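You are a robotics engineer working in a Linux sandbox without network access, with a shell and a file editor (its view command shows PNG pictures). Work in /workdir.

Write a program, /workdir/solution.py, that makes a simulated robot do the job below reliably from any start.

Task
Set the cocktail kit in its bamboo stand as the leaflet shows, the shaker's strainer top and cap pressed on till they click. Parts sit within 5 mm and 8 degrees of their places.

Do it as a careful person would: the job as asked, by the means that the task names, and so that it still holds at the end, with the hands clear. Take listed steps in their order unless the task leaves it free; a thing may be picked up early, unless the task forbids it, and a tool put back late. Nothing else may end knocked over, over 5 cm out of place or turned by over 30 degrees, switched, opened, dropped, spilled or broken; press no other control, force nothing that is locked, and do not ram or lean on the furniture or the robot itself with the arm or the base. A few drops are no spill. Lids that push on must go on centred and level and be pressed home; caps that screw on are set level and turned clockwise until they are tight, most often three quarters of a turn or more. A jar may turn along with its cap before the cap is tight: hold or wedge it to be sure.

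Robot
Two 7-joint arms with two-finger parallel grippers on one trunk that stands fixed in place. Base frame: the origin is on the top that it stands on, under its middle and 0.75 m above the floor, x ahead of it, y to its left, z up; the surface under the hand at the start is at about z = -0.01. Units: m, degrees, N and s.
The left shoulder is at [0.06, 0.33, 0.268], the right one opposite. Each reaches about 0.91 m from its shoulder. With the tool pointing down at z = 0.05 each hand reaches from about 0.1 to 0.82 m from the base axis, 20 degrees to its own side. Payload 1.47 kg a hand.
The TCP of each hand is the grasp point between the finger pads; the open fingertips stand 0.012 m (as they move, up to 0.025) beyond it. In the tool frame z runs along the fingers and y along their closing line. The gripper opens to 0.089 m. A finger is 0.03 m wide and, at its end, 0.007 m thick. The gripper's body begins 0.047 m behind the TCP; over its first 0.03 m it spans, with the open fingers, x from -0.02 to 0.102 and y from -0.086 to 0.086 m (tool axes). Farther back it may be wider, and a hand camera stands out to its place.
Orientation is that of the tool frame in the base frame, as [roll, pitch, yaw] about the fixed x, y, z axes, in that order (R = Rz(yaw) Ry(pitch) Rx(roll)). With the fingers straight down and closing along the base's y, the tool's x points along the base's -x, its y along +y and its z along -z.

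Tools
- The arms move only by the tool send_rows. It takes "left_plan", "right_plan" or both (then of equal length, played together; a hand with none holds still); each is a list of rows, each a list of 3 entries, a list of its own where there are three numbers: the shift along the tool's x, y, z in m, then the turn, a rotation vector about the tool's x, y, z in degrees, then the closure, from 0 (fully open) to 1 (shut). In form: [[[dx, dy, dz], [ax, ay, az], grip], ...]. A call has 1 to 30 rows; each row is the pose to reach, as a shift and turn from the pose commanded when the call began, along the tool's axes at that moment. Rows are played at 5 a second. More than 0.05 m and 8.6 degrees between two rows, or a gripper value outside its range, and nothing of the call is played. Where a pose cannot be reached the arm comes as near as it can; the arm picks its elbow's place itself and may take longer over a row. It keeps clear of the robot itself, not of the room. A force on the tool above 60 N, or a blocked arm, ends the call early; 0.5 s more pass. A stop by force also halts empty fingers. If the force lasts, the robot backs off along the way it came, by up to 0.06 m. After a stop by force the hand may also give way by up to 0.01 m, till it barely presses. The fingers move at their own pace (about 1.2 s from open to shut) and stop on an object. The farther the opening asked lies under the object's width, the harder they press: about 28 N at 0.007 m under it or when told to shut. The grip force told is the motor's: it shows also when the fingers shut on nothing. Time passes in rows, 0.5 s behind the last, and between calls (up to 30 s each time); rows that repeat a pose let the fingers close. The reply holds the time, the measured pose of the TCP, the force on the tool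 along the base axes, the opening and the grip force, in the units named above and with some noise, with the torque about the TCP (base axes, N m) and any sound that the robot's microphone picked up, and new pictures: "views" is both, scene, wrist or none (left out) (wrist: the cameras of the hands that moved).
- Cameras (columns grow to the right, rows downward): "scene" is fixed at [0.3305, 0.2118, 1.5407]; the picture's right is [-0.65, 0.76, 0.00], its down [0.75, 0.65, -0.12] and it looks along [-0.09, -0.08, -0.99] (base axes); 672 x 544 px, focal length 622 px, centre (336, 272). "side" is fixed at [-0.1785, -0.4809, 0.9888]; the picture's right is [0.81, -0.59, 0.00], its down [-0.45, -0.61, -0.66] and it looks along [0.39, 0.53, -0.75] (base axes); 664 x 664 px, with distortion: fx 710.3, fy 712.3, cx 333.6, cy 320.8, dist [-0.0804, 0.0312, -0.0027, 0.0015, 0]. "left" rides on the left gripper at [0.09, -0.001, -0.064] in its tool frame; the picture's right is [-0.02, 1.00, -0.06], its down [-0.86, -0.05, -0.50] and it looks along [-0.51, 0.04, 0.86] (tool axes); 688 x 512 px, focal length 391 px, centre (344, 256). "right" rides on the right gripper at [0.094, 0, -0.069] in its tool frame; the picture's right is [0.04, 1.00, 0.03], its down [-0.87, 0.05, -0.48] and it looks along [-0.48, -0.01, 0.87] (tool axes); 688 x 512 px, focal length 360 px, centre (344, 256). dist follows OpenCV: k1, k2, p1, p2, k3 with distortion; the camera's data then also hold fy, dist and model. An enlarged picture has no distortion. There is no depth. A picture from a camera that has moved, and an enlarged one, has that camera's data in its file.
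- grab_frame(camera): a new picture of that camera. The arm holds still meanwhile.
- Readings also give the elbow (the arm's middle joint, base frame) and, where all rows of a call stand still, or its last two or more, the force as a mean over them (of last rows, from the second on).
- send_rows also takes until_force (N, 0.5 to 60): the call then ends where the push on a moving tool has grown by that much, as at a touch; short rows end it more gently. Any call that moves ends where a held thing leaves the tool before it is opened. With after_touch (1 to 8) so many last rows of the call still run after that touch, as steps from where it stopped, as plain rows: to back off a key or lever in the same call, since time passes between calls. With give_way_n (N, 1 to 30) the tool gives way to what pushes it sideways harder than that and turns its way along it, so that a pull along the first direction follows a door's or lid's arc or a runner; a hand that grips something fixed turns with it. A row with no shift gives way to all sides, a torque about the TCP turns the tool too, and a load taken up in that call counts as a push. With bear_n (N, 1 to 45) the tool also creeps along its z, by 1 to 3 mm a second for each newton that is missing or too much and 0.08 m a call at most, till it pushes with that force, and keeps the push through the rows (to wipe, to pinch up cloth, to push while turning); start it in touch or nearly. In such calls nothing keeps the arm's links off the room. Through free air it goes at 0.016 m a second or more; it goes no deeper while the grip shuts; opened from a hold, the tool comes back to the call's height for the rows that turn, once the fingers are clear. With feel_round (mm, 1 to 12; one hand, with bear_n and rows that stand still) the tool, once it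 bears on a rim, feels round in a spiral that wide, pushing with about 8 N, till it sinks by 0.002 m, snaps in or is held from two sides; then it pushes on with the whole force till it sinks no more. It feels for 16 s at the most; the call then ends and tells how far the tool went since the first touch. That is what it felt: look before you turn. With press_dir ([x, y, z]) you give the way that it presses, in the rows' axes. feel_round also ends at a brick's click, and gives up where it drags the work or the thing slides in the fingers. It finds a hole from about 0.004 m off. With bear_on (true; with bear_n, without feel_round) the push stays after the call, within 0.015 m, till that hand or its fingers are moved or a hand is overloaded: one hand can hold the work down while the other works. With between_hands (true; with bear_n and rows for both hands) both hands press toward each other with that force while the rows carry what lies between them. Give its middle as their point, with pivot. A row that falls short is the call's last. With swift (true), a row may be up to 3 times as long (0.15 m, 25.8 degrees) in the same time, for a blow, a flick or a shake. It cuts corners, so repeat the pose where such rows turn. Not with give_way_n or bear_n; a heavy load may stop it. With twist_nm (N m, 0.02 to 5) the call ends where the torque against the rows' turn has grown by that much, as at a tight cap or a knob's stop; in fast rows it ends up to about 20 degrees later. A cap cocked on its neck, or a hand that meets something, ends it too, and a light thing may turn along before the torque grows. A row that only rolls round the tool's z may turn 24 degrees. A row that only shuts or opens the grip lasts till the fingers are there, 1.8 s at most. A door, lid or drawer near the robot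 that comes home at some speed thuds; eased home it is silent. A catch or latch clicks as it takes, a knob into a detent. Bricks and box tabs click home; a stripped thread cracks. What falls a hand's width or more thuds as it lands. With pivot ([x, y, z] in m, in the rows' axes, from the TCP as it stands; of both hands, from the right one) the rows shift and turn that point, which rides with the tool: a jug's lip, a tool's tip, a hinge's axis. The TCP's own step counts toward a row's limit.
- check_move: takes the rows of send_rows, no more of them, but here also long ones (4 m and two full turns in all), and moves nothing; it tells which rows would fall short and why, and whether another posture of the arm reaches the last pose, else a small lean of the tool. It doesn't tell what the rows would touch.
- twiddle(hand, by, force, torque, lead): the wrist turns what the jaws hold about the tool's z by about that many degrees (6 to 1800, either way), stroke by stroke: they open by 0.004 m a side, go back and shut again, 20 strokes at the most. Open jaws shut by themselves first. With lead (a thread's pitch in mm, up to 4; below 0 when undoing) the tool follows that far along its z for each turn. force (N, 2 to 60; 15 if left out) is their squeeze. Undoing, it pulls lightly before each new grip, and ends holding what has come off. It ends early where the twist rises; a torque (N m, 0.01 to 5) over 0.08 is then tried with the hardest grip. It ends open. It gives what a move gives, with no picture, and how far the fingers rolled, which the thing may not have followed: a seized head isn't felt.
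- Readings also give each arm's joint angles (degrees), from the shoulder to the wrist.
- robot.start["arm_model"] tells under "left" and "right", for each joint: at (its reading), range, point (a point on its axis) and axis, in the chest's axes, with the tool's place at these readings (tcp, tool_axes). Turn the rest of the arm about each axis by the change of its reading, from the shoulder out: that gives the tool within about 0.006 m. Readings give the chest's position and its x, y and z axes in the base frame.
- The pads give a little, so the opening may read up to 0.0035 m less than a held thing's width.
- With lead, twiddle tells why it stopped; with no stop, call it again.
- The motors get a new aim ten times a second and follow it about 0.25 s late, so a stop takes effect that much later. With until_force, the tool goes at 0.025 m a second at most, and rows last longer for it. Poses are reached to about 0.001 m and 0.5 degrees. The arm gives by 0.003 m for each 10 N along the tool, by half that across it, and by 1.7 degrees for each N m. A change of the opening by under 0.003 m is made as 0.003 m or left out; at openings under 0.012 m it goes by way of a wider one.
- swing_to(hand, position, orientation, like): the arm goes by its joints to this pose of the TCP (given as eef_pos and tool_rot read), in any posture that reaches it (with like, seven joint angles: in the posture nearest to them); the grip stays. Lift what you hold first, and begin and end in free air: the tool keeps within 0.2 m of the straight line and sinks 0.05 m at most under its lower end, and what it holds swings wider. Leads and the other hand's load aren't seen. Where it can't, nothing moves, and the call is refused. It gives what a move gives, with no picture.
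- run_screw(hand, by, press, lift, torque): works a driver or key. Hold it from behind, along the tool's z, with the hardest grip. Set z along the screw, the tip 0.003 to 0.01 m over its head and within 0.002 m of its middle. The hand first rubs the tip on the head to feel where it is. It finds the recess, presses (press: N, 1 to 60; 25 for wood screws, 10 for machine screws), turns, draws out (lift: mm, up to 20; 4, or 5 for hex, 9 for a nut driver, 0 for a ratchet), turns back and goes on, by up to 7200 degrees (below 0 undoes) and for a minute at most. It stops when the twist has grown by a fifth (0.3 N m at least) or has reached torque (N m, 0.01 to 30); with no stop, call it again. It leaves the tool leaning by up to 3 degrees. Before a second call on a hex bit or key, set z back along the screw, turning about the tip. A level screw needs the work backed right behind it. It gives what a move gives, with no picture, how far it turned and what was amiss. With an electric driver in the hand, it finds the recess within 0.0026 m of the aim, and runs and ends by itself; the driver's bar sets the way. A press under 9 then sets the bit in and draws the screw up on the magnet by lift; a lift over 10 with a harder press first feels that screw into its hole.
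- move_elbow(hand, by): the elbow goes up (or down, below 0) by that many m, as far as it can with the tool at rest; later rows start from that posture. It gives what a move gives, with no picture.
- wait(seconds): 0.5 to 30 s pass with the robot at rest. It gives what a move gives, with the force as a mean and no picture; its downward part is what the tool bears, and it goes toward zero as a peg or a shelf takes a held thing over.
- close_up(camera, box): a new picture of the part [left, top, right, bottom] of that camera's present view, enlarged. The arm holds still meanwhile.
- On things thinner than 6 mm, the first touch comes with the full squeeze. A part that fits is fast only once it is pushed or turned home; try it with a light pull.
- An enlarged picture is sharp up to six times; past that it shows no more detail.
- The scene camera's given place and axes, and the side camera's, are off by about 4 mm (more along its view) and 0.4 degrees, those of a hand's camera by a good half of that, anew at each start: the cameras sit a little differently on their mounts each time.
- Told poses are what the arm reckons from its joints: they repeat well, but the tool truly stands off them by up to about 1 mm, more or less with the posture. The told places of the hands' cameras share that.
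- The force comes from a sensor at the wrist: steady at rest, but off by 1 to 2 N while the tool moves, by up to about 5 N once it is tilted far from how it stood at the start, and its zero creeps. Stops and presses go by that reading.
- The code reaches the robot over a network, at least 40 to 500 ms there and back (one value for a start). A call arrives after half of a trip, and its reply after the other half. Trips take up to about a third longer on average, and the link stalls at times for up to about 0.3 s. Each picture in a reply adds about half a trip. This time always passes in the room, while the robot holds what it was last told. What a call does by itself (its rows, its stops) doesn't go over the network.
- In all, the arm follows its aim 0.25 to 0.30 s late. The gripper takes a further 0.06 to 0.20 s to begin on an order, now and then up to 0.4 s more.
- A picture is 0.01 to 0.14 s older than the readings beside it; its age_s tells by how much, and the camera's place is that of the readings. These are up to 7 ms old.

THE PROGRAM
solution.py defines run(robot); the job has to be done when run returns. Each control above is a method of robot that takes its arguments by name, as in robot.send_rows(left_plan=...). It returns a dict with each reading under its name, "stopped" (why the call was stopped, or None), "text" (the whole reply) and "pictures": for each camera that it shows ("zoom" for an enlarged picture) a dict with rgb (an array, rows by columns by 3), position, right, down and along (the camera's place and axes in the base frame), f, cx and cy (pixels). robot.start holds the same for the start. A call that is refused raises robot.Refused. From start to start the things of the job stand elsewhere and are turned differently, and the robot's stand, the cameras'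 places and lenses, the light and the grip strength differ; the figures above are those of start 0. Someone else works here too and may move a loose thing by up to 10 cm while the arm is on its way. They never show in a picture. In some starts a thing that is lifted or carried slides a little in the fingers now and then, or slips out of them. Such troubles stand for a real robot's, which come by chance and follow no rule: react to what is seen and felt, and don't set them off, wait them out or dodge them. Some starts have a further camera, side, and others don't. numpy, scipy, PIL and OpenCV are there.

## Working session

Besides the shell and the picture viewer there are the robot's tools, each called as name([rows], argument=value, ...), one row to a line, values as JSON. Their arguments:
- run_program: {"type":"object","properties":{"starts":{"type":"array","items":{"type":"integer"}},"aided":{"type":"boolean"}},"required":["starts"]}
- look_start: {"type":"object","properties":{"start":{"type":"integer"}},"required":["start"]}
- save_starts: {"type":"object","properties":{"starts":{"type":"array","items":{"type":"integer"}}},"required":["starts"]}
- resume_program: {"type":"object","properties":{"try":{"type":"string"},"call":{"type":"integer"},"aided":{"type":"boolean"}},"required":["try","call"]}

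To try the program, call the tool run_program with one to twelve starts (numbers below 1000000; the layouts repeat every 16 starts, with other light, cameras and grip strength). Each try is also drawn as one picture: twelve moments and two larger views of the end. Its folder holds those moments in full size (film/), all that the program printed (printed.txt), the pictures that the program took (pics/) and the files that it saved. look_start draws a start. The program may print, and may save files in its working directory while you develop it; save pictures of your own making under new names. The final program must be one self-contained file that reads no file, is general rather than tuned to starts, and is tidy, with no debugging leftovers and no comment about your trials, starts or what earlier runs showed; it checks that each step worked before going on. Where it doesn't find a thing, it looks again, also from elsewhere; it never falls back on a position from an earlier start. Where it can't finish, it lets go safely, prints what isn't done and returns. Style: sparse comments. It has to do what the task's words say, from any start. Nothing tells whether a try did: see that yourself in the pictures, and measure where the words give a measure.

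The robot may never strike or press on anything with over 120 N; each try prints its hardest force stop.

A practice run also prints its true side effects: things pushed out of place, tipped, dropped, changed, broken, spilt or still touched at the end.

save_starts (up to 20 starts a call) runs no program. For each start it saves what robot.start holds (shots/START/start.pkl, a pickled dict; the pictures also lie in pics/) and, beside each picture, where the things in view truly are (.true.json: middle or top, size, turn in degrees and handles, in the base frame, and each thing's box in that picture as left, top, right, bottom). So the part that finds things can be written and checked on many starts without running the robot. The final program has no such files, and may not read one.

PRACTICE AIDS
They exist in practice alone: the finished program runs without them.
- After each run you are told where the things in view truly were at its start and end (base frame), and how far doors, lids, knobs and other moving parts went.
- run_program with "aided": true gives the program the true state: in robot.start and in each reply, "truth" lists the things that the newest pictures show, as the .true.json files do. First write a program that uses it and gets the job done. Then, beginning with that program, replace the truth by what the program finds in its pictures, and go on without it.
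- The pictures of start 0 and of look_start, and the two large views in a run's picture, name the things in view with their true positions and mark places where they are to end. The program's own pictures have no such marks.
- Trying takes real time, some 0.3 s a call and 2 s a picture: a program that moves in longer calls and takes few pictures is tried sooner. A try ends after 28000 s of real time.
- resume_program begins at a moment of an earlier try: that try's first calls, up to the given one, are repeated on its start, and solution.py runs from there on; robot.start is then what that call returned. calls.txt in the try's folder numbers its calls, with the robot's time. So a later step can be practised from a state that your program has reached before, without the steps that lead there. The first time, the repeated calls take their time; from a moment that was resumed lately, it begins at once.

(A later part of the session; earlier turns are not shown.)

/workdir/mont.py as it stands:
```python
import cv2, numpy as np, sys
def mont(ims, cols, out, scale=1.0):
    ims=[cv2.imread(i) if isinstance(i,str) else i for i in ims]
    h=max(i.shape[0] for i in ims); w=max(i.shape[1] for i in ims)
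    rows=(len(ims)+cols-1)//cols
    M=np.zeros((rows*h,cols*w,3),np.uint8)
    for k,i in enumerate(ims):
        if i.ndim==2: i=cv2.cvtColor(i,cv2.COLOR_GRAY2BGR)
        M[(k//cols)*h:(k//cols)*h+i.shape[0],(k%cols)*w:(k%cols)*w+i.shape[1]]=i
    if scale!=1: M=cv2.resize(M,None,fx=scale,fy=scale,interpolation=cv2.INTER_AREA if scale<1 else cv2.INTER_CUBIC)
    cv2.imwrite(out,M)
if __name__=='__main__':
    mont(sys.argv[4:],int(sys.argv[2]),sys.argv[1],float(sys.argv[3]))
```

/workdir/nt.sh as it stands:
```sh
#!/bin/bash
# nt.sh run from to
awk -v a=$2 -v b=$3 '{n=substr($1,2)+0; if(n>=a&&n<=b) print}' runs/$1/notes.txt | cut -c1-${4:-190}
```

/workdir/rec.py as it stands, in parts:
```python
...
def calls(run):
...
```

```bash
cd /workdir && cat src/g_rig.py src/h_plan.py
```

```text
# --------------------------------------------------------------- the robot

def lost_touch(reply):
    return "left the tool" in (reply["stopped"] or "")


class Rig:
    """The robot's controls, in poses of the base frame."""

    def __init__(self, robot):
        self.robot = robot
        self.arms = {hand: Arm(robot.start, hand) for hand in HANDS}
        self.lenses = dict(robot.start["pictures"])
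        self.fixed = [camera for camera in self.lenses if camera not in HANDS]
        self.fixes = {camera: np.eye(4) for camera in self.lenses}
        self.snapped = False

    def call(self, control, **arguments):
        try:
            reply = getattr(self.robot, control)(**arguments)
        except self.robot.Refused as refusal:
            raise Refusal(f"{control} was refused: {refusal}") from None
        self.snapped |= bool(re.search(r"heard:.*(snap|click)", reply["text"]))
        for hand, arm in self.arms.items():
            if hand + "_eef_pos" in reply:
                arm.pose = read_pose(reply, hand)
                arm.q = np.radians(reply[hand + "_joint angles"])
                arm.width = reply[hand + "_width"]
                arm.force = vec(*reply[hand + "_ft_force"])
                if gap(arm.aim, arm.pose)[0] > 0.006 + 0.001 * norm(arm.force):
                    arm.aim = arm.pose
        for arm in self.arms.values():
            if len(arm.load) and arm.width < arm.opening + 0.0012:
                arm.aim, arm.load = arm.pose, NO_BALLS
                raise Failed("it slipped out of the fingers")
        return reply

    def rows(self, arm, poses, **options):
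        """Plays the poses as rows; gives the last reply."""
        closure = float(np.clip(1 - arm.opening / OPEN, 0, 1))
        for i in range(0, len(poses), 30):
            steps = [inverse(arm.aim) @ T for T in poses[i:i + 30]]
            plan = [[step[:3, 3].tolist(), (turn_of(step[:3, :3]) / DEG).tolist(), closure] for step in steps]
            reply = self.call("send_rows", **{arm.hand + "_plan": plan}, **options)
            if lost_touch(reply):
                arm.aim = arm.pose
                return self.glide(arm, poses[-1], step=0.01, **options)
            if reply["stopped"]:
                passed = [T for a, b in zip([arm.aim] + poses[i:], poses[i:i + 30]) for T in line(a, b, 2e-4, 0.002)]
                arm.aim = min(passed, key=lambda T: np.dot(gap(T, arm.pose), (1, 0.05)))
                if gap(arm.aim, arm.pose)[0] > 0.004:
                    arm.aim = arm.pose
                break
            arm.aim = poses[i:i + 30][-1]
        return reply

    def glide(self, arm, *goals, step=0.025, **options):
        poses, last = [], arm.aim
        for goal in goals:
            poses += line(last, goal, step, 7 * DEG)
            last = goal
        return self.rows(arm, poses, **options)

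    def set_opening(self, arm, opening):
        arm.opening = min(opening, OPEN)
        return self.rows(arm, [arm.aim] * 2)

    def swing(self, arm, q):
        """Swings to a posture; tells whether the arm came near it."""
        goal = arm.forward(q)[0]
        if np.abs(arm.q - q).max() < 8 * DEG and sum(gap(arm.aim, goal)) < 0.002:
            return True
        angles = Rotation.from_matrix(goal[:3, :3]).as_euler("xyz", degrees=True)
        reply = self.call("swing_to", hand=arm.hand, position=goal[:3, 3].tolist(),
                          orientation=angles.tolist(), like=np.degrees(q).tolist())
        arm.aim = arm.pose if reply["stopped"] else goal
        if reply["stopped"] and not lost_touch(reply):
            raise Blocked(f"the {arm.hand} arm was {reply['stopped']}")
        return not reply["stopped"] and np.abs(arm.q - q).max() < 8 * DEG

    def wait(self, seconds):
        self.call("wait", seconds=seconds)

    def camera(self, name):
        """Where a camera now is, as it is told."""
        if name in self.arms:
            return self.arms[name].pose @ self.arms[name].mount
        return camera_pose(self.lenses[name])

    def screens(self):
        return np.vstack([MAST] + [arm.balls() for arm in self.arms.values()])

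    def look(self, name, points=None):
        """A new picture, enlarged round the points if any are given; None if they are out of sight."""
        window = None if points is None else self.window(name, points)
        if window is None and points is not None:
            return None
        height, width = self.lenses[name]["rgb"].shape[:2]
        if window is None or window[2] - window[0] > 0.88 * width or window[3] - window[1] > 0.88 * height:
            picture = self.call("grab_frame", camera=name)["pictures"][name]
        else:
            picture = self.call("close_up", camera=name, box=window)["pictures"]["zoom"]
        return View(name, picture, self.fixes[name], self.screens())

    def window(self, name, points):
        lens = self.lenses[name]
        size = vec(*lens["rgb"].shape[1::-1])
        local = apply(inverse(self.camera(name) @ self.fixes[name]), points)
        local = local[local[:, 2] > 0.02]
        if not len(local):
            return None
        flat = local[:, :2] / local[:, 2:]
        if lens.get("dist") is not None:
            r2 = np.minimum((flat ** 2).sum(1, keepdims=True), 1)
            flat = flat * (1 + lens["dist"][0] * r2 + lens["dist"][1] * r2 ** 2)
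        pixels = vec(lens["cx"], lens["cy"]) + lens["f"] * flat
        low, high = np.maximum(pixels.min(0), 0), np.minimum(pixels.max(0), size)
        if (high - low < 4).any():
            return None
        half = np.maximum(high - low, size / 6) / 2
        middle = np.clip((low + high) / 2, half, size - half)
        return [int(v) for v in (*(middle - half), *(middle + half))]


# ------------------------------------------------------- grasps and places

class Grip:
    """Where the pads may close on a part: heights along it, its width there and a price.

    sides are the directions that the hand may come from; reach is how far short of the point the pads lie.
    """

    def __init__(self, heights, width, cost=0.0, sides=None, offset=0.0, reach=0.0):
        self.points = [vec(0, offset, height) * MM for height in heights]
        self.width, self.cost, self.sides, self.reach = width * MM, cost, sides, reach * MM


class Part:
    """Where a part goes and how it may be gripped, in mm at scale 1.

    mouth is the middle of the opening that takes it, on its base; depth is how far it sinks from there;
    turns is the number of turns about its axis that look alike.
    """

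    def __init__(self, shape, base, mouth, depth, turns, grips):
        self.shape, self.base, self.name = shape, base, shape.name
        self.mouth, self.depth, self.turns, self.grips = vec(*mouth) * MM, depth * MM, turns, grips

    def above(self, base, height):
        """The part's pose at this height over the mouth."""
        return base.pose @ pose(self.mouth * base.scale + EZ * height)

    def offset(self, thing, base):
        """Where the thing's foot is, from the mouth."""
        return apply(inverse(self.above(base, 0)), thing.pose[:3, 3])

    def seated(self, base):
        return Thing(self.shape, self.above(base, -self.depth * base.scale), base.scale)


ROUND = 16
BY_EDGES, BY_FACES = (-EY, EY), (EX, -EX)
PARTS = (
    Part(TIN, STAND, (-95, 0, 48), 30, ROUND, [Grip([105], 59.2), Grip([70], 57, 1.5), Grip([12], 50.5, 1.5)]),
    Part(TOP, TIN, (0, 0, 105), 8.4, ROUND, [Grip([46], 32.6), Grip([8], 63, 1.5)]),
    Part(CAP, TOP, (0, 0, 52), 14, ROUND, [Grip([18, 8], 38.5)]),
    Part(JIGGER, STAND, (-22, -25.5, 48), 14, ROUND, [Grip([88], 41.8), Grip([37.5], 25, 1), Grip([0], 33.8, 1.5)]),
    Part(MUDDLER, STAND, (-22, 30, 48), 38, ROUND, [Grip([105, 95, 85, 128], 19)]),
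    Part(SPOON, STAND, (30, 30, 48), 38, 1, [Grip([126, 118, 110, 102, 94, 145], 5.2), Grip([30], 6.9, 1.5)]),
    Part(STRAINER, STAND, (95, 30, 48), 38, 1,
         [Grip([74, 69, 64, 59], 15, 0, BY_EDGES), Grip([124], 12.5, 0, BY_FACES, -5, 26),
          Grip([124], 69, 3.5, BY_EDGES, -6)]),
    Part(OPENER, STAND, (72, -28, 48), 38, 2,
         [Grip([100, 90, 80, 70], 38, 0, BY_EDGES), Grip([148], 38, 2, BY_EDGES), Grip([150], 2.5, 0, BY_FACES)]),
)
FINGERTIPS = Grip([0], 4, reach=18)
SPARE = 0.018
PARKS = np.radians([(a, b, 0, c, 0, c - b, -60) for a, b, c in
                    ((-50, -35, 80), (0, -40, 75), (65, -30, 85), (-150, -15, 95))])
ENTRY_GAPS = vec(0.015, 0.012, 0.03, 0.02)
HANDOVER_COST = 1.8


class Grasp:
    """A tool pose in a part's own frame."""

    def __init__(self, grip, k, scale, side, slant, flip, corner=0.0, edge=0.0):
        self.point, self.width = grip.points[k] * scale, grip.width * scale
        z = -math.cos(slant) * EZ - math.sin(slant) * side
        x = flip * (math.cos(slant) * side - math.sin(slant) * EZ)
        on_pad = vec(0.015 * corner * edge, 0, fingertip(self.width) - 0.018 * (1 - edge) + grip.reach * scale)
        self.pose = frame(self.point, z, x) @ pose(-on_pad)
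        self.cost = grip.cost + 0.06 * k + 3 * edge ** 4
        self.opening = min(self.width + SPARE, OPEN)
        self.widths = [self.width + 0.006, self.opening]
        self.scrapes = edge == 1

    def load(self, thing):
        """Balls round the thing, in the tool's frame."""
        balls = []
        for P, half, radius in thing.at(inverse(self.pose)).solids():
            girth = math.hypot(*half[:2]) + radius
            end = EZ * max(half[2] - 0.4 * girth, 0)
            balls.append(place_balls(P, beads(-end, end, 1.1 * girth, 1 if girth > 0.01 else 3)))
        return np.vstack(balls)


class Way:
    """Postures that take an arm to a pose and away, with a posture for the other arm to wait in."""

    def __init__(self, cost, arm, grasp, T, postures, park, room):
        self.cost, self.arm, self.grasp, self.pose = cost, arm, grasp, T
        self.postures, self.park, self.room = postures, park, room
        self.track = arm.forward(postures)


def spins(T, count):
    return np.array([T @ upright((0, 0, 0), 2 * math.pi * k / count) for k in range(count)])


def hand_clear(arm, poses, room, widths, need=0.0015):
    return room.clearance(place_balls(poses, arm.hand_balls(widths))) > need


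def grasps_at_rest(arm, part, thing, room):
    """Each way to grip the thing where it lies, with the tool poses at which the hand has room."""
    up = thing.pose[2, :3]
    standing = abs(up[2]) > 0.9
    stances = spins(thing.pose, part.turns if standing else 1)
    found = []
    for grip, slant, flip in itertools.product(part.grips, np.arange(0, 181, 15) * DEG, (1, -1)):
        if standing:
            sides = grip.sides or [heading(a) for a in np.arange(0, 2 * math.pi / part.turns, 45 * DEG)]
        else:
            sides = [side for side in grip.sides or [heading(azimuth(up))] if side @ up > 0.3]
        for side, k in itertools.product(sides, range(len(grip.points))):
            x, _, z = up @ Grasp(grip, k, thing.scale, side, slant, flip).pose[:3, :3]
            if z > 0.05 or flip < 0 and math.sin(slant) < 0.1:
                continue
            corner = 0.0 if standing else np.clip(-1.7 * x, -1, 1)
            options = [Grasp(grip, k, thing.scale, side, slant, flip, corner, edge) for edge in np.arange(0, 0.8, 0.06)]
            poses = np.array([stances @ grasp.pose for grasp in options])
            clear = hand_clear(arm, poses, room, options[0].widths)
            if not clear.any() and z < -0.98 and not standing:
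                options = [Grasp(grip, k, thing.scale, side, slant, flip, 0.0, 1.0)]
                poses = np.array([stances @ options[0].pose @ pose(-0.002 * EZ)])
                clear = hand_clear(arm, poses, room, options[0].widths)
            if clear.any():
                i = clear.any(1).argmax()
                options[i].cost += 1.5 * slant if standing else abs(slant - 45 * DEG) + 0.8 * (flip < 0)
                found.append((options[i], poses[i, clear[i]]))
    return sorted(found, key=lambda each: each[0].cost)


def grasps_in_air(arm, part, scale):
    """The ways to take a part over from the other hand."""
    room = Room(-1, Thing(part.shape, np.eye(4), scale).solids())
    found = []
    for grip, slant, flip in itertools.product(part.grips, np.arange(0, 61, 15) * DEG, (1, -1)):
        k = int(np.argmax([point[2] for point in grip.points]))
        for side in grip.sides or [heading(a) for a in np.arange(8) * 45 * DEG]:
            grasp = Grasp(grip, k, scale, side, slant, flip)
            grasp.cost += slant
            if (flip > 0 or slant) and hand_clear(arm, grasp.pose, room, grasp.widths, 0.001):
                found.append(grasp)
    return sorted(found, key=lambda grasp: grasp.cost)


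def backed(T, distance, rise=0.0):
    return shifted(T, EZ * rise - T[:3, 2] * distance)


def pick_track(T):
    return [backed(T, 0.05, 0.06), backed(T, 0.04), T, backed(T, 0, 0.05), backed(T, 0, 0.1)]


def place_track(T, depth):
    return [backed(T, 0, depth + 0.08), backed(T, 0, depth + 0.04), backed(T, 0, depth), backed(T, 0, depth / 2),
            T, backed(T, 0.03), backed(T, 0.055), backed(T, 0.06, 0.04)]


class Planner:
    """Finds arms, grasps and postures for a part."""

    def __init__(self, arms):
        self.arms = arms
        self.parks = dict.fromkeys(arms, PARKS)
        self.table, self.tried = None, []

    def settle(self, table, room):
        self.table = table
        for hand, arm in self.arms.items():
            self.parks[hand] = PARKS[arm.gaps(PARKS, room, NO_BALLS)[:, :3].min(1) > 0.015]

    def park_for(self, arm, postures, load=NO_BALLS):
        """A posture in which the other arm is clear of these postures."""
        mate, bulk = self.arms[other(arm.hand)], arm.bulk(postures, load)
        parks = sorted(self.parks[mate.hand], key=lambda park: joint_distance(park, mate.q) > 0.3)
        return next((park for park in parks if ball_gap(mate.balls(park)[len(mate.column):], bulk) > 0.03), None)

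    def best_way(self, arm, grasp, poses, tracks, room, load):
        tracks = np.array(tracks)
        free = np.flatnonzero(hand_clear(arm, tracks, room, grasp.widths).all(1))
        if not len(free):
            return None
        ways = follow(arm, tracks[free], room, self.arms[other(arm.hand)].column, grasp.widths, load,
                      tries=max(5, 30 // len(free)), entry=ENTRY_GAPS)
        tight = 0.6 * ~hand_clear(arm, tracks[free], room, grasp.widths, 0.009 if len(load) else 0).all(1)
        tight += [sum(2 * (np.dot(gap(poses[i], T), (1, 0.03)) < 0.025) for T in self.tried) for i in free]
        for cost, i, postures in sorted(ways, key=lambda way: way[0] + tight[way[1]])[:12]:
            park = self.park_for(arm, postures, load)
            if park is not None:
                return Way(cost + tight[i], arm, grasp, poses[free[i]], postures, park, room)
        return None

    def pick(self, arm, grasp, poses, room):
        return self.best_way(arm, grasp, poses, [pick_track(T) for T in poses], room, NO_BALLS)

    def place(self, arm, grasp, part, goal, room):
        poses = spins(goal.pose, part.turns) @ grasp.pose
        tracks = [place_track(T, part.depth * goal.scale) for T in poses]
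        return self.best_way(arm, grasp, poses, tracks, room, grasp.load(goal))

    def touch(self, grasp, strokes, room):
        """The best way for either hand to come down, follow one of these lists of poses and rise again."""
        starts = [stroke[0] for stroke in strokes]
        tracks = [pick_track(stroke[0])[:2] + stroke + pick_track(stroke[-1])[3:] for stroke in strokes]
        ways = [way for arm in self.arms.values() if (way := self.best_way(arm, grasp, starts, tracks, room, NO_BALLS))]
        if not ways:
            raise Failed("no hand can get at it")
        return min(ways, key=lambda way: way.cost)

    def lay(self, arm, grasp, thing, room):
        """A way to set the thing down on a free patch of the table, leaning as little as the hand allows."""
        spots = self.table.point(RANDOM.uniform(-1, 1, (200, 3)) * (0.53, 0.28, 0))
        spots = spots[room.solid_distance(spots) > thing.shape.length / 2 + 0.015]
        spots = spots[np.argsort(np.linalg.norm(spots - arm.base - 0.35 * EX, axis=1))[:12]]
        for lean, resting in itertools.product(np.radians((0, 12, 25, 45)), thing.shape.resting(0, thing.scale)):
            poses = []
            for spot, sign in itertools.product(spots, (1, -1)):
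                leaning = resting.at(pose(rotation=turn(EX * lean * sign)) @ resting.pose).set_on(room.floor)
                for roll in spins(leaning.pose, 8) if thing.shape.turned else [leaning.pose] * 8:
                    centred = shifted(roll, -leaning.middle * (1, 1, 0))
                    poses.append(upright(spot * (1, 1, 0), RANDOM.uniform(0, 2 * math.pi)) @ centred @ grasp.pose)
            tracks = [place_track(T, 0.01) for T in poses]
            if way := self.best_way(arm, grasp, np.array(poses), tracks, room, grasp.load(thing)):
                return way
        raise Failed("found no place to put it down")

    def handover(self, giver, given, taken, thing, room):
        """Ways for both arms to one pose of the thing in mid-air, or None."""
        taker = self.arms[other(giver.hand)]
        hands = [place_balls(np.array([backed(grasp.pose, d) for d in (0, 0.02, 0.04)]), arm.hand_balls(grasp.widths))
                 for arm, grasp in ((giver, given), (taker, taken))]
        if ball_gap(hands[0].reshape(-1, 4), hands[1].reshape(-1, 4)) < 0.012:
            return None
        spots = RANDOM.uniform((0.25, -0.12, 0.22), (0.55, 0.12, 0.48), (1500, 3))
        meets = np.array([pose(spot - R @ taken.point, R)
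                          for spot, R in zip(spots, Rotation.random(len(spots), RANDOM).as_matrix())])
        ease = sum((meets @ grasp.pose)[:, :3, 2] @ unit(vec(0.3, 0, -0.15) - arm.base)
                   for arm, grasp in ((giver, given), (taker, taken)))
        meets = meets[np.argsort(-ease)[:80]]
        gives = follow(giver, [[backed(T, d) for d in (0, 0.04, 0.08, 0.12)] for T in meets @ given.pose],
                       room, taker.column, given.widths, given.load(thing), tries=3)
        takes = follow(taker, [[backed(T, d) for d in (0.12, 0.08, 0.04, 0)] for T in meets @ taken.pose],
                       room, giver.column, taken.widths, NO_BALLS, tries=3)
        spots = np.abs(apply(inverse(self.table.pose), (meets @ taken.pose)[:, :3, 3]))
        risk = np.maximum(spots - (0.45, 0.2, 0.28), 0) @ (6, 6, 4)
        pairs = sorted(((a[0] + b[0] + risk[a[1]], a[1], a[2], b[2]) for a in gives for b in takes if a[1] == b[1]),
                       key=lambda pair: pair[0])
        for cost, i, giving, taking in pairs[:20]:
            park = self.park_for(giver, giving, given.load(thing))
            apart = min(ball_gap(giver.shape(giving)[0], taker.balls(taking[-1])).min(),
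                        ball_gap(taker.shape(taking)[0], giver.balls(giving[0])).min())
            if park is not None and apart > 0.04:
                return (Way(cost / 2, giver, given, meets[i] @ given.pose, giving, park, room),
                        Way(cost / 2, taker, taken, meets[i] @ taken.pose, taking, None, room))
        return None

    def takeovers(self, arm, part, goal, room):
        """Ways for this arm to place the part after taking it over, the best first."""
        ways = []
        for grasp in grasps_in_air(arm, part, goal.scale):
            if len(ways) < 14:
                ways += filter(None, [self.place(arm, grasp, part, goal, room)])
        return sorted(ways, key=lambda way: way.cost + way.grasp.cost)

    def transfer(self, part, thing, goal, room_with, room_without):
        """The best way to pick the thing up, and the other hand's grasp if it has to take it over.

        Where no grasp leads to its place, gives one with which it can be laid down anew; where there is none, None.
        """
        picks, direct = [], []
        for grasp, poses in grasps_at_rest(self.arms["right"], part, thing, room_with):
            if direct and grasp.cost + 1.3 > min(direct)[0]:
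                break
            for arm in self.arms.values():
                pick = self.pick(arm, grasp, poses, room_with)
                place = pick and self.place(arm, grasp, part, goal, room_without)
                picks += filter(None, [pick])
                if place:
                    direct.append((grasp.cost + pick.cost + place.cost, len(picks) - 1))
        best, index = min(direct, default=(math.inf, None))
        note("direct", best)  #DEV
        if best > HANDOVER_COST + 2:
            picks_by_cost = sorted(picks, key=lambda way: way.cost + way.grasp.cost)
            pairs = [(pick.cost + pick.grasp.cost + place.cost + place.grasp.cost, pick, place)
                     for arm in self.arms.values() for place in self.takeovers(arm, part, goal, room_without)
                     for pick in picks_by_cost if pick.arm is not arm]
            for cost, pick, place in sorted(pairs, key=lambda pair: pair[0]):
                if cost + HANDOVER_COST >= best:
                    break
                if self.handover(pick.arm, pick.grasp, place.grasp, thing, room_without):
                    note("handover", cost)  #DEV
                    return pick, place.grasp
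        if index is None:
            return min(picks, key=lambda way: way.cost + way.grasp.cost + 6 * way.grasp.pose[2, 2], default=None), None
        return picks[index], None
```

```bash
cd /workdir && cat rec.py; cat > /tmp/a.py <<'E'
import rec, numpy as np
np.set_printoptions(precision=4, suppress=True, linewidth=200)
C = rec.calls('026_start152')
for i in range(247, 258):
    c = C[i]
    print(i+1, type(c), (c[0] if isinstance(c,(list,tuple)) else ''))
    name,args,reply = c[:3]
    print('  ', {k:(np.round(np.array(v[-1][0]),4), np.round(v[-1][1],1), round(v[-1][2],3), len(v)) if k.endswith('plan') else v for k,v in args.items()})
    if isinstance(reply,dict):
        print('  ', reply.get('text','')[:900].replace('\n',' | '))
E
./py /tmp/a.py
```

```text
import pickle,glob,cv2,numpy as np
def calls(run):
    out=[]; f=open(f'/workdir/runs/{run}/rec.pkl','rb')
    while True:
        try: out.append(pickle.load(f))
        except Exception: break
    files=sorted(glob.glob(f'/workdir/runs/{run}/pics/*.png'),key=lambda p:int(p.split('/')[-1].split('_')[0]))
    later=iter([p for p in files if '/000_' not in p])
    for n,k,r in out:
        if isinstance(r,dict):
            for c,p in r['pictures'].items(): p['file']=f'/workdir/runs/{run}/pics/000_{c}.png' if n=='start' else next(later,None)
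    return out
def fill(r):
    r=dict(r); r['pictures']={c:dict(p,rgb=cv2.imread(p['file'])[:,:,::-1].copy()) for c,p in r['pictures'].items()}
    return r
class End(BaseException): pass
class Replay:
    class Refused(Exception): pass
    def __init__(s,run,upto=10**9):
        s.c=calls(run); s.i=0; s.start=fill(s.c[0][2]); s.upto=min(upto,len(s.c)-1)
    def __getattr__(s,n):
        def f(**k):
            s.i+=1
            if s.i>s.upto: raise End('end')
            m,_,r=s.c[s.i]
            if m!=n and not {m,n}<={'close_up','grab_frame'}: raise End(f'diverged at {s.i}: {n} vs {m}')
            if isinstance(r,str): raise s.Refused(r)
            return fill(r)
        return f
248 <class 'tuple'> swing_to
   {'hand': 'right', 'position': [0.09303789196896589, -0.08112955647312264, 0.28495042416801786], 'orientation': [175.0187142299544, 11.294822599580312, 94.8716986026675], 'like': [93.6509423744433, -36.38772239773767, -3.9069124058025717, 138.1907153664209, -8.133611887922983, 89.04798631540024, -3.7828957184374046]}
   clock: 420.2 | left_eef_pos: [0.2009, 0.4975, 0.6288] | left_tool_rot: [-162.7, -9.8, -11.6] | left_ft_force: [0.1, -0.9, -0.2] | left_torque: [0.14, 0.0, 0.03] | left_width: 0.0576 | left_gripper_force: 0.0 | left_joint angles: [-49.0, -34.9, -0.3, 80.0, -0.4, 115.0, -59.5] | left_elbow: [-0.0219, 0.2359, 0.5379] | right_eef_pos: [0.0927, -0.0816, 0.2859] | right_tool_rot: [175.1, 11.2, 95.0] | right_ft_force: [0.2, -0.2, 0.2] | right_torque: [0.02, 0.04, 0.0] | right_width: 0.04 | right_gripper_force: 0.1 | right_joint angles: [90.5, -36.4, -1.6, 138.1, -6.9, 88.9, -5.4] | right_elbow: [0.063, -0.4619, 0.535] | chest position: [-0.0001, 0.0002, 0.268] | chest axes: [[1.0, 0.0, 0.0], [0.0, 1.0, 0.0], [0.0, 0.0, 1.0]]
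249 <class 'tuple'> swing_to
   {'hand': 'right', 'position': [0.11336128161919018, -0.17520279914756448, 0.3005811385043645], 'orientation': [179.99997820432074, -4.6455458105824604e-05, 5.474908235378166], 'like': [125.22728964136414, -76.58792354159601, -22.824679894614174, 147.9113458550506, -23.165747349006327, 106.29046958412201, 107.30016264608227]}
   clock: 423.1 | left_eef_pos: [0.2009, 0.4975, 0.6289] | left_tool_rot: [-162.6, -9.8, -11.6] | left_ft_force: [0.3, -1.2, 0.1] | left_torque: [0.17, 0.04, 0.05] | left_width: 0.0576 | left_gripper_force: 0.2 | left_joint angles: [-49.0, -34.9, -0.3, 80.0, -0.4, 115.0, -59.5] | left_elbow: [-0.0219, 0.2359, 0.5379] | right_eef_pos: [0.1133, -0.1752, 0.3003] | right_tool_rot: [-180.0, -0.1, 5.3] | right_ft_force: [0.1, 0.1, 0.7] | right_torque: [-0.02, 0.02, 0.0] | right_width: 0.04 | right_gripper_force: 0.0 | right_joint angles: [117.7, -73.8, -20.5, 148.5, -20.4, 103.5, 101.5] | right_elbow: [0.2011, -0.5589, 0.3969] | chest position: [-0.0001, 0.0002, 0.268] | chest axes: [[1.0, 0.0, 0.0], [0.0, 1.0, 0.0], [0.0, 0.0, 1.0]]
250 <class 'tuple'> send_rows
   {'right_plan': (array([-0.  ,  0.  ,  0.06]), array([ 0., -0., -0.]), 0.55, 3)}
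   clock: 424.4 | left_eef_pos: [0.2009, 0.4975, 0.6288] | left_tool_rot: [-162.7, -9.9, -11.6] | left_ft_force: [0.0, -1.1, 0.0] | left_torque: [0.16, -0.01, 0.03] | left_width: 0.0576 | left_gripper_force: 0.1 | left_joint angles: [-49.0, -34.9, -0.3, 80.0, -0.4, 115.0, -59.5] | left_elbow: [-0.0219, 0.2359, 0.5379] | right_eef_pos: [0.1134, -0.1752, 0.2403] | right_tool_rot: [179.9, 0.0, 5.4] | right_ft_force: [0.3, 0.1, 0.6] | right_torque: [-0.01, 0.04, 0.0] | right_width: 0.04 | right_gripper_force: 0.1 | right_joint angles: [115.1, -79.0, -24.7, 159.4, -24.5, 97.9, 101.1] | right_elbow: [0.1979, -0.5728, 0.371] | right joints allow a turn about the tool's z of: [130.0, -320.0] | chest position: [-0.0001, 0.0002, 0.268] | chest axes: [[1.0, 0.0, 0.0], [0.0, 1.0, 0.0], [0.0, 0.0, 1.0]]
251 <class 'tuple'> send_rows
   {'right_plan': (array([0.  , 0.  , 0.05]), array([0., 0., 0.]), 0.55, 11), 'until_force': 5}
   clock: 427.2 | left_eef_pos: [0.2009, 0.4975, 0.6288] | left_tool_rot: [-162.6, -9.8, -11.6] | left_ft_force: [0.2, -1.0, 0.1] | left_torque: [0.15, 0.02, 0.03] | left_width: 0.0576 | left_gripper_force: 0.0 | left_joint angles: [-49.0, -34.9, -0.3, 80.0, -0.4, 115.0, -59.5] | left_elbow: [-0.0219, 0.2359, 0.5379] | right_eef_pos: [0.1134, -0.1751, 0.1906] | right_tool_rot: [-180.0, -0.1, 5.5] | right_ft_force: [0.3, 0.0, 0.6] | right_torque: [0.0, 0.04, 0.0] | right_width: 0.04 | right_gripper_force: 0.1 | right_joint angles: [111.9, -82.4, -29.6, 167.8, -29.5, 93.0, 100.5] | right_elbow: [0.1899, -0.584, 0.3519] | right joints allow a turn about the tool's z of: [80.0, -210.0] | chest position: [-0.0001, 0.0002, 0.268] | chest axes: [[1.0, 0.0, 0.0], [0.0, 1.0, 0.0], [0.0, 0.0, 1.0]]
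252 <class 'tuple'> send_rows
   {'right_plan': (array([0., 0., 0.]), array([0., 0., 0.]), 1.0, 2)}
   clock: 428.8 | left_eef_pos: [0.2009, 0.4975, 0.6288] | left_tool_rot: [-162.6, -9.8, -11.6] | left_ft_force: [0.2, -0.8, 0.2] | left_mean force: [0.11, -1.01, 0.02] | left_torque: [0.11, 0.03, 0.03] | left_width: 0.0576 | left_gripper_force: 0.1 | left_joint angles: [-49.0, -34.9, -0.3, 80.0, -0.4, 115.0, -59.5] | left_elbow: [-0.0219, 0.2359, 0.5379] | right_eef_pos: [0.1133, -0.1747, 0.1906] | right_tool_rot: [-179.5, -0.1, 5.4] | right_ft_force: [0.3, 1.7, 0.3] | right_mean force: [0.23, 0.82, 0.57] | right_torque: [0.28, 0.07, 0.0] | right_width: 0.0048 | right_gripper_force: 24.3 | right_joint angles: [111.7, -83.1, -29.6, 168.1, -29.6, 92.9, 100.4] | right_elbow: [0.1899, -0.5859, 0.3489] | right joints allow a turn about the tool's z of: [80.0, -210.0] | chest position: [-0.0001, 0.0002, 0.268] | chest axes: [[1.0, 0.0, 0.0], [0.0, 1.0, 0.0], [0.0, 0.0, 1.0]]
253 <class 'tuple'> send_rows
   {'right_plan': (array([0., 0., 0.]), array([-0.,  0.,  0.]), 1.0, 1)}
   clock: 429.7 | left_eef_pos: [0.2009, 0.4975, 0.6289] | left_tool_rot: [-162.6, -9.8, -11.6] | left_ft_force: [0.1, -0.9, 0.0] | left_mean force: [0.12, -1.0, 0.07] | left_torque: [0.13, 0.0, 0.02] | left_width: 0.0576 | left_gripper_force: 0.0 | left_joint angles: [-49.0, -34.9, -0.3, 80.0, -0.4, 115.0, -59.5] | left_elbow: [-0.0219, 0.2359, 0.5379] | right_eef_pos: [0.1133, -0.1747, 0.1906] | right_tool_rot: [-179.5, -0.1, 5.4] | right_ft_force: [0.1, 1.8, 0.4] | right_mean force: [0.18, 1.72, 0.49] | right_torque: [0.27, 0.04, 0.0] | right_width: 0.0048 | right_gripper_force: 24.6 | right_joint angles: [111.7, -83.0, -29.6, 168.1, -29.6, 92.9, 100.4] | right_elbow: [0.19, -0.5849, 0.3492] | right joints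 allow a turn about the tool's z of: [80.0, -210.0] | chest position: [-0.0001, 0.0002, 0.268] | chest axes: [[1.0, 0.0, 0.0], [0.0, 1.0, 0.0], [0.0, 0.0, 1.0]]
254 <class 'tuple'> send_rows
   {'right_plan': (array([0., 0., 0.]), array([0., 0., 0.]), 0.901, 2)}
   clock: 431.3 | left_eef_pos: [0.2009, 0.4975, 0.6289] | left_tool_rot: [-162.6, -9.8, -11.6] | left_ft_force: [0.3, -0.9, 0.0] | left_mean force: [0.18, -1.0, 0.08] | left_torque: [0.13, 0.04, 0.03] | left_width: 0.0576 | left_gripper_force: 0.1 | left_joint angles: [-49.0, -34.9, -0.3, 80.0, -0.4, 115.0, -59.5] | left_elbow: [-0.0219, 0.2359, 0.5379] | right_eef_pos: [0.113, -0.1756, 0.1908] | right_tool_rot: [-180.0, 0.1, 5.5] | right_ft_force: [0.1, 0.1, 1.5] | right_mean force: [0.3, 0.35, 1.27] | right_torque: [-0.07, 0.01, 0.0] | right_width: 0.0081 | right_gripper_force: 0.1 | right_joint angles: [111.9, -82.6, -29.6, 167.8, -29.3, 93.1, 100.4] | right_elbow: [0.1902, -0.5852, 0.351] | right joints allow a turn about the tool's z of: [80.0, -210.0] | chest position: [-0.0001, 0.0002, 0.268] | chest axes: [[1.0, 0.0, 0.0], [0.0, 1.0, 0.0], [0.0, 0.0, 1.0]]
255 <class 'tuple'> send_rows
   {'right_plan': (array([0., 0., 0.]), array([0., 0., 0.]), 0.743, 2)}
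   clock: 432.7 | left_eef_pos: [0.2009, 0.4975, 0.6289] | left_tool_rot: [-162.6, -9.8, -11.6] | left_ft_force: [0.4, -1.0, 0.0] | left_mean force: [0.18, -1.01, 0.05] | left_torque: [0.15, 0.05, 0.04] | left_width: 0.0576 | left_gripper_force: 0.0 | left_joint angles: [-49.0, -34.9, -0.3, 80.0, -0.4, 115.0, -59.5] | left_elbow: [-0.0219, 0.2359, 0.5379] | right_eef_pos: [0.1131, -0.1754, 0.1905] | right_tool_rot: [179.9, 0.1, 5.4] | right_ft_force: [0.3, -0.6, -0.2] | right_mean force: [0.15, -0.35, 0.49] | right_torque: [-0.1, 0.02, 0.0] | right_width: 0.0227 | right_gripper_force: 0.0 | right_joint angles: [111.9, -82.4, -29.7, 167.8, -29.3, 93.1, 100.4] | right_elbow: [0.19, -0.584, 0.3519] | right joints allow a turn about the tool's z of: [80.0, -210.0] | chest position: [-0.0001, 0.0002, 0.268] | chest axes: [[1.0, 0.0, 0.0], [0.0, 1.0, 0.0], [0.0, 0.0, 1.0]]
256 <class 'tuple'> send_rows
   {'right_plan': (array([ 0. ,  0. , -0.1]), array([0., 0., 0.]), 0.743, 6)}
   clock: 434.6 | left_eef_pos: [0.2009, 0.4975, 0.6289] | left_tool_rot: [-162.6, -9.8, -11.6] | left_ft_force: [0.3, -0.8, 0.3] | left_torque: [0.11, 0.04, 0.03] | left_width: 0.0576 | left_gripper_force: 0.0 | left_joint angles: [-49.0, -34.9, -0.3, 80.0, -0.4, 115.0, -59.5] | left_elbow: [-0.0219, 0.2359, 0.5379] | right_eef_pos: [0.1131, -0.1755, 0.2907] | right_tool_rot: [-179.9, 0.1, 5.5] | right_ft_force: [0.1, 0.0, 0.4] | right_torque: [0.0, 0.02, 0.0] | right_width: 0.0227 | right_gripper_force: 0.0 | right_joint angles: [117.3, -74.9, -21.2, 150.3, -20.9, 102.6, 101.3] | right_elbow: [0.2009, -0.5611, 0.3919] | right joints allow a turn about the tool's z of: [170.0, -320.0] | chest position: [-0.0001, 0.0002, 0.268] | chest axes: [[1.0, 0.0, 0.0], [0.0, 1.0, 0.0], [0.0, 0.0, 1.0]]
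257 <class 'tuple'> close_up
   {'camera': 'right', 'box': [264, 37, 415, 282]}
   2.09 times; it has an f, cx and cy of its own
258 <class 'tuple'> close_up
   {'camera': 'scene', 'box': [312, 270, 424, 361]}
   5.98 times; it has an f, cx and cy of its own
```

```bash
cd /workdir && ls runs/026_start152/film; cat runs/026_start152/printed.txt | head -30; ./nt.sh 026_start155 0 2000 200 | grep -n -B12 -A12 "TROUBLE"
```

```text
00_0s.png
01_45s.png
02_112s.png
03_179s.png
04_282s.png
05_438s.png
06_697s.png
07_858s.png
08_1058s.png
09_1301s.png
10_1490s.png
11_1699s.png
The bar spoon: it is not seen in its place.
The bar spoon: it was not found.
The bar spoon: it is not where it was.
The bar spoon: the fingers met something.
The bar spoon: it was not found.
Not done: bar spoon.
27-[63 100]   at [-0.61  0.17  7.34] 0.5132
28-[65 107]     ! send_rows stopped in row 13 (left hand): the force on the tool changed by as much as was asked; the commanded pose now l 
29-[65 107]   sunk [ -0.37  -0.05 -29.72] [0.  0.6 0.7]
30-[69 112]   anchor left 0.8714 0.6133 [-0.14 -0.1   0.48  0.13  0.01 -0.14]
31-[70 112]   anchor right 0.8926 0.6484 [-1.19  0.29 -0.38  0.09  0.39 -0.1 ]
32-[70 112]   check [0.69 0.74] [ -0.21  -0.15 -29.76] 0.4331 
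33-[70 112] direct 2.485
34-[70 112] take strainer top left h48 w34.0 a15+ pad(0,8) None
35-[76 125]   before grasp left 0.8231 1 [0.34 0.24 1.06]
36-[78 126]   before grasp left 0.7858 1 [0.11 0.12 0.24]
37-[80 131]   width 0.0332 0.03398
38-[81 133]     ! send_rows stopped in row 7 (left hand): the held thing left the tool; the commanded pose is now the measured one 
39:[81 133] TROUBLE strainer top it slipped out of the fingers
40-[99 157] found ['strainer top 0.75/0.65+0.04 [129.  -5.  21.] [0. 1.]', 'strainer top 0.74/0.61+0.00 [129.  -5.  21.] [0. 1.]']
41-[99 157] direct 2.125
42-[99 157] take strainer top right h48 w34.0 a15+ pad(0,8) None
43-[103 174]   before grasp right 0.8067 1 [1.61 0.85 0.81]
44-[105 175]   before grasp right 0.8265 1 [-0.03 -0.2   0.15]
45-[107 180]   width 0.0336 0.03398
46-[113 189]   anchor left 0.8889 0.2109 [ 0.06  0.42  0.09  0.01 -0.03  0.1 ]
47-[114 189]   anchor right 0.7756 0.6016 [ 0.82 -0.39 -0.14  0.2  -0.03 -0.17]
48-[114 189]   base [0.67 0.54] [-0.02 -0.27 -0.04  0.82 -1.09]
49-[114 189]   in hand [0.71 0.8 ] [-1.75 -0.15 -0.38] 0.1748
50-[114 189]   at [ 2.57 -0.16 79.25] 0.8994
51-[116 192]   anchor left 0.8557 0.2461 [-0.01  0.24 -0.06  0.26 -0.07  0.11]
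--
56-[119 198]     ! send_rows stopped in row 3 (right hand): the force on the tool changed by as much as was asked; the commanded pose now l 
57-[119 198]   sunk [ 0.62 -0.44 -7.39] [-0.4 -0.2  0.7]
58-[123 202]   anchor left 0.8459 0.2852 [ 0.05  0.24 -0.07  0.16 -0.01  0.01]
59-[124 202]   anchor right 0.8708 0.5547 [ 0.81 -0.46 -0.31  0.38 -0.09 -0.03]
60-[124 202]   check [0.69 0.79] [ 0.48 -0.46 -7.17] 0.3824 
61-[135 219]     ! send_rows  heard: snap
62-[135 219]   pressed [ 0.27  0.68 -1.94] [-1.8 -2.3 22.3]
63-[136 220]     ! send_rows stopped in row 4 (right hand): the held thing left the tool; the commanded pose is now the measured one 
64-[137 222] direct 2.051
65-[137 222] take shaker cap right h19 w40.1 a30- pad(0,11) None
66-[140 228]   before grasp right 0.7681 1 [ 0.48 -0.24 -0.21]
67-[142 230]   before grasp right 0.02889 1 [-1.5   0.26  0.01]
68:[142 230] TROUBLE shaker cap it is not where it was
69-[163 259] found ['shaker cap 0.82/0.72+0.04 [342. 304.   7.] [0. 1.]', 'shaker cap 0.83/0.69+0.00 [342. 304.   7.] [0. 1.]']
70-[163 259] direct 2.246
71-[163 259] take shaker cap left h19 w40.1 a15+ pad(0,14) None
72-[167 272]   before grasp left 0.782 1 [-0.05  0.19  0.75]
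73-[169 274]   before grasp left 0.7855 1 [-0.15  0.07  0.26]
74-[171 279]   width 0.04 0.04013
75-[176 288]   anchor left 0.9044 0.1641 [-0.31  0.25  0.04  0.12  0.11 -0.03]
76-[177 288]   anchor right 0.9161 0.3203 [-0.02 -0.44 -0.28  0.19 -0.07 -0.27]
77-[177 288]   base [0.75 0.71] [ 0.03 -0.17 -1.54  0.96 -0.46]
78-[177 288]   in hand [0.69 0.64] [-1.03 -0.35 -3.16] 3.057
79-[177 288]   at [-1.33  0.16 78.11] 3.719
80-[179 291]   anchor left 0.8752 0.2891 [-0.45  0.12  0.27  0.02  0.04 -0.05]
--
126-[253 414]   at [ 0.43 -0.07  8.4 ] 0.36
127-[255 422]     ! send_rows stopped in row 16 (right hand): the force on the tool changed by as much as was asked; the commanded pose now  
128-[255 422]   sunk [  1.02   0.49 -37.51] [-0.4  0.3  0.6]
129-[259 427]   anchor left 0.871 0.375 [ 0.23 -0.07  0.16  0.13  0.09 -0.38]
130-[260 427]   anchor right 0.9062 0.4961 [ 0.03 -0.   -0.08  0.08 -0.15 -0.26]
131-[260 427]   check [0.54 0.76] [  0.42  -0.63 -38.  ] 0.1178 
132-[260 427] direct 2.2
133-[260 427] take bar spoon right h123 w5.4 a45+ pad(-7,9) None
134-[266 441]   before grasp right 0.5672 0.8792 [-0.96 -0.66 -0.22]
135-[268 443]   before grasp right 0.7106 0.698 [ 1.56  0.19 -0.09]
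136-[270 448]   width 0.0056 0.00542
137-[271 449]     ! send_rows stopped in row 7 (right hand): the held thing left the tool; the commanded pose is now the measured one 
138:[271 449] TROUBLE bar spoon it slipped out of the fingers
139-[291 478] found ['bar spoon 0.79/0.71+0.00 [ 237. -248.   12.] [-1.  0.]', 'bar spoon 0.79/0.71+0.00 [ 237. -248.   12.] [-1.  0.]']
140-[291 478] direct 3.346
141-[291 478] take bar spoon right h115 w5.4 a45- pad(10,5) None
142-[295 509]   before grasp right 0.8878 0.5694 [ 1.17  1.17 -0.19]
143-[297 510]   before grasp right 0.8384 0.9417 [-0.23 -0.31  0.11]
144-[299 515]   width 0.0056 0.00542
145-[308 535]   anchor left 0.8671 0.4375 [-0.24 -0.55  0.49  0.24 -0.23 -0.07]
146-[309 535]   anchor right 0.915 0.3086 [ 0.37 -0.86 -0.26  0.1  -0.05 -0.2 ]
147-[309 535]   in hand [0.64] [1.03 1.33 0.99] 1.156
148-[309 535]   at [-0.03 -1.74 81.12] 1.356
149-[311 538]   anchor left 0.8489 0.4297 [-0.22 -0.61  0.51  0.25 -0.26 -0.04]
150-[312 538]   anchor right 0.8865 0.3398 [ 0.24 -0.74 -0.13 -0.22 -0.04 -0.15]
151-[312 538]   in hand [0.69 0.63] [-0.04  2.36  0.66] 2.291
152-[312 538]   at [0.66 6.54 8.56] 2.24
153-[314 540]   anchor left 0.8496 0.4336 [-0.21 -0.5   0.52  0.24 -0.29 -0.03]
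154-[315 540]   anchor right 0.892 0.3633 [ 0.13 -0.48 -0.36 -0.33 -0.07 -0.12]
155-[315 540]   in hand [0.72 0.62] [ 0.37 -0.1   0.34] 0.5234
156-[315 540]   at [ 1.46 -0.96  9.09] 0.7258
157-[317 548]     ! send_rows stopped in row 16 (right hand): the force on the tool changed by as much as was asked; the commanded pose now  
158-[317 548]   sunk [  0.13  -0.82 -37.17] [-0.9 -0.9  0. ]
159-[321 553]   anchor left 0.8943 0.6133 [-0.33 -0.62  0.51  0.23 -0.29  0.14]
160-[322 553]   anchor right 0.9198 0.3398 [ 0.13 -0.69 -0.17 -0.31 -0.03  0.  ]
161-[322 553]   check [0.86 0.61] [ -0.21   1.44 -33.57] 1.264 
162:[322 553] TROUBLE bar spoon it is not seen in its place
163-[342 581] found ['bar spoon 0.82/0.75+0.04 [301.  62. 114.] [0. 1.]', 'bar spoon 0.82/0.74+0.00 [301.  62. 114.] [0. 1.]']
164-[347 607]   width 0.0056 0.005733
165-[352 612]   anchor left 0.8607 0.3711 [-0.1   0.06  0.4  -0.22 -0.1  -0.1 ]
166-[353 612]   anchor scene 0.8034 0.3359 [ 0.   -0.05  0.07  0.04  0.11 -0.16]
167-[353 612]   faces 0.6689 0.5222 0.32 
168-[353 612] direct 3.483
169-[353 612] take cocktail strainer right h72 w15.6 a45- pad(8,8) None
170-[357 620]   before grasp right 0.8941 0.6667 [ 2.15 -0.12 -0.45]
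171-[358 620]   coil True 0.9723 0.3
172-[360 621]   before grasp right 0.7661 0.9806 [-1.29  0.2  -0.79]
173-[362 626]   width 0.0156 0.01564
174-[370 643]   anchor left 0.8876 0.6719 [ 0.37  0.15  0.43 -0.54 -0.19 -0.4 ]
```

```bash
cd /workdir && cat > /tmp/a.py <<'E'
import rec, numpy as np
C = rec.calls('026_start152')
for i in range(238, 275):
    n,k,r=C[i]
    if isinstance(r,dict) and r['pictures']:
        print(i,n,k,[p['file'] for p in r['pictures'].values()])
    if isinstance(r,dict) and ('heard' in r['text'] or r['stopped']): print(i, n, r['stopped'], [l for l in r['text'].split('\n') if 'heard' in l])
E
./py /tmp/a.py; ls runs/026_start152/k2[45]*
```

```text
241 close_up {'camera': 'left', 'box': [274, 133, 559, 338]} ['/workdir/runs/026_start152/pics/278_zoom.png']
242 grab_frame {'camera': 'right'} ['/workdir/runs/026_start152/pics/279_right.png']
256 close_up {'camera': 'right', 'box': [264, 37, 415, 282]} ['/workdir/runs/026_start152/pics/294_zoom.png']
257 close_up {'camera': 'scene', 'box': [312, 270, 424, 361]} ['/workdir/runs/026_start152/pics/295_zoom.png']
263 close_up {'camera': 'left', 'box': [167, 77, 522, 392]} ['/workdir/runs/026_start152/pics/302_zoom.png']
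266 close_up {'camera': 'left', 'box': [196, 0, 586, 400]} ['/workdir/runs/026_start152/pics/305_zoom.png']
271 close_up {'camera': 'right', 'box': [153, 82, 577, 465]} ['/workdir/runs/026_start152/pics/310_zoom.png']
273 close_up {'camera': 'right', 'box': [153, 82, 577, 465]} ['/workdir/runs/026_start152/pics/312_zoom.png']
runs/026_start152/k242_032_check.jpg
```

```bash
cd /workdir && P=runs/026_start152/pics; ls $P | sed -n 1,400p | grep -E "^(27|28|29)[0-9]_" | tr '\n' ' '; python3 mont.py v/m.png 2 1 $P/278_zoom.png $P/279_right.png $P/294_zoom.png $P/295_zoom.png
```

```text
271_zoom.json 271_zoom.png 272_right.json 272_right.png 278_zoom.json 278_zoom.png 279_right.json 279_right.png 294_zoom.json 294_zoom.png 295_zoom.json 295_zoom.png 
```

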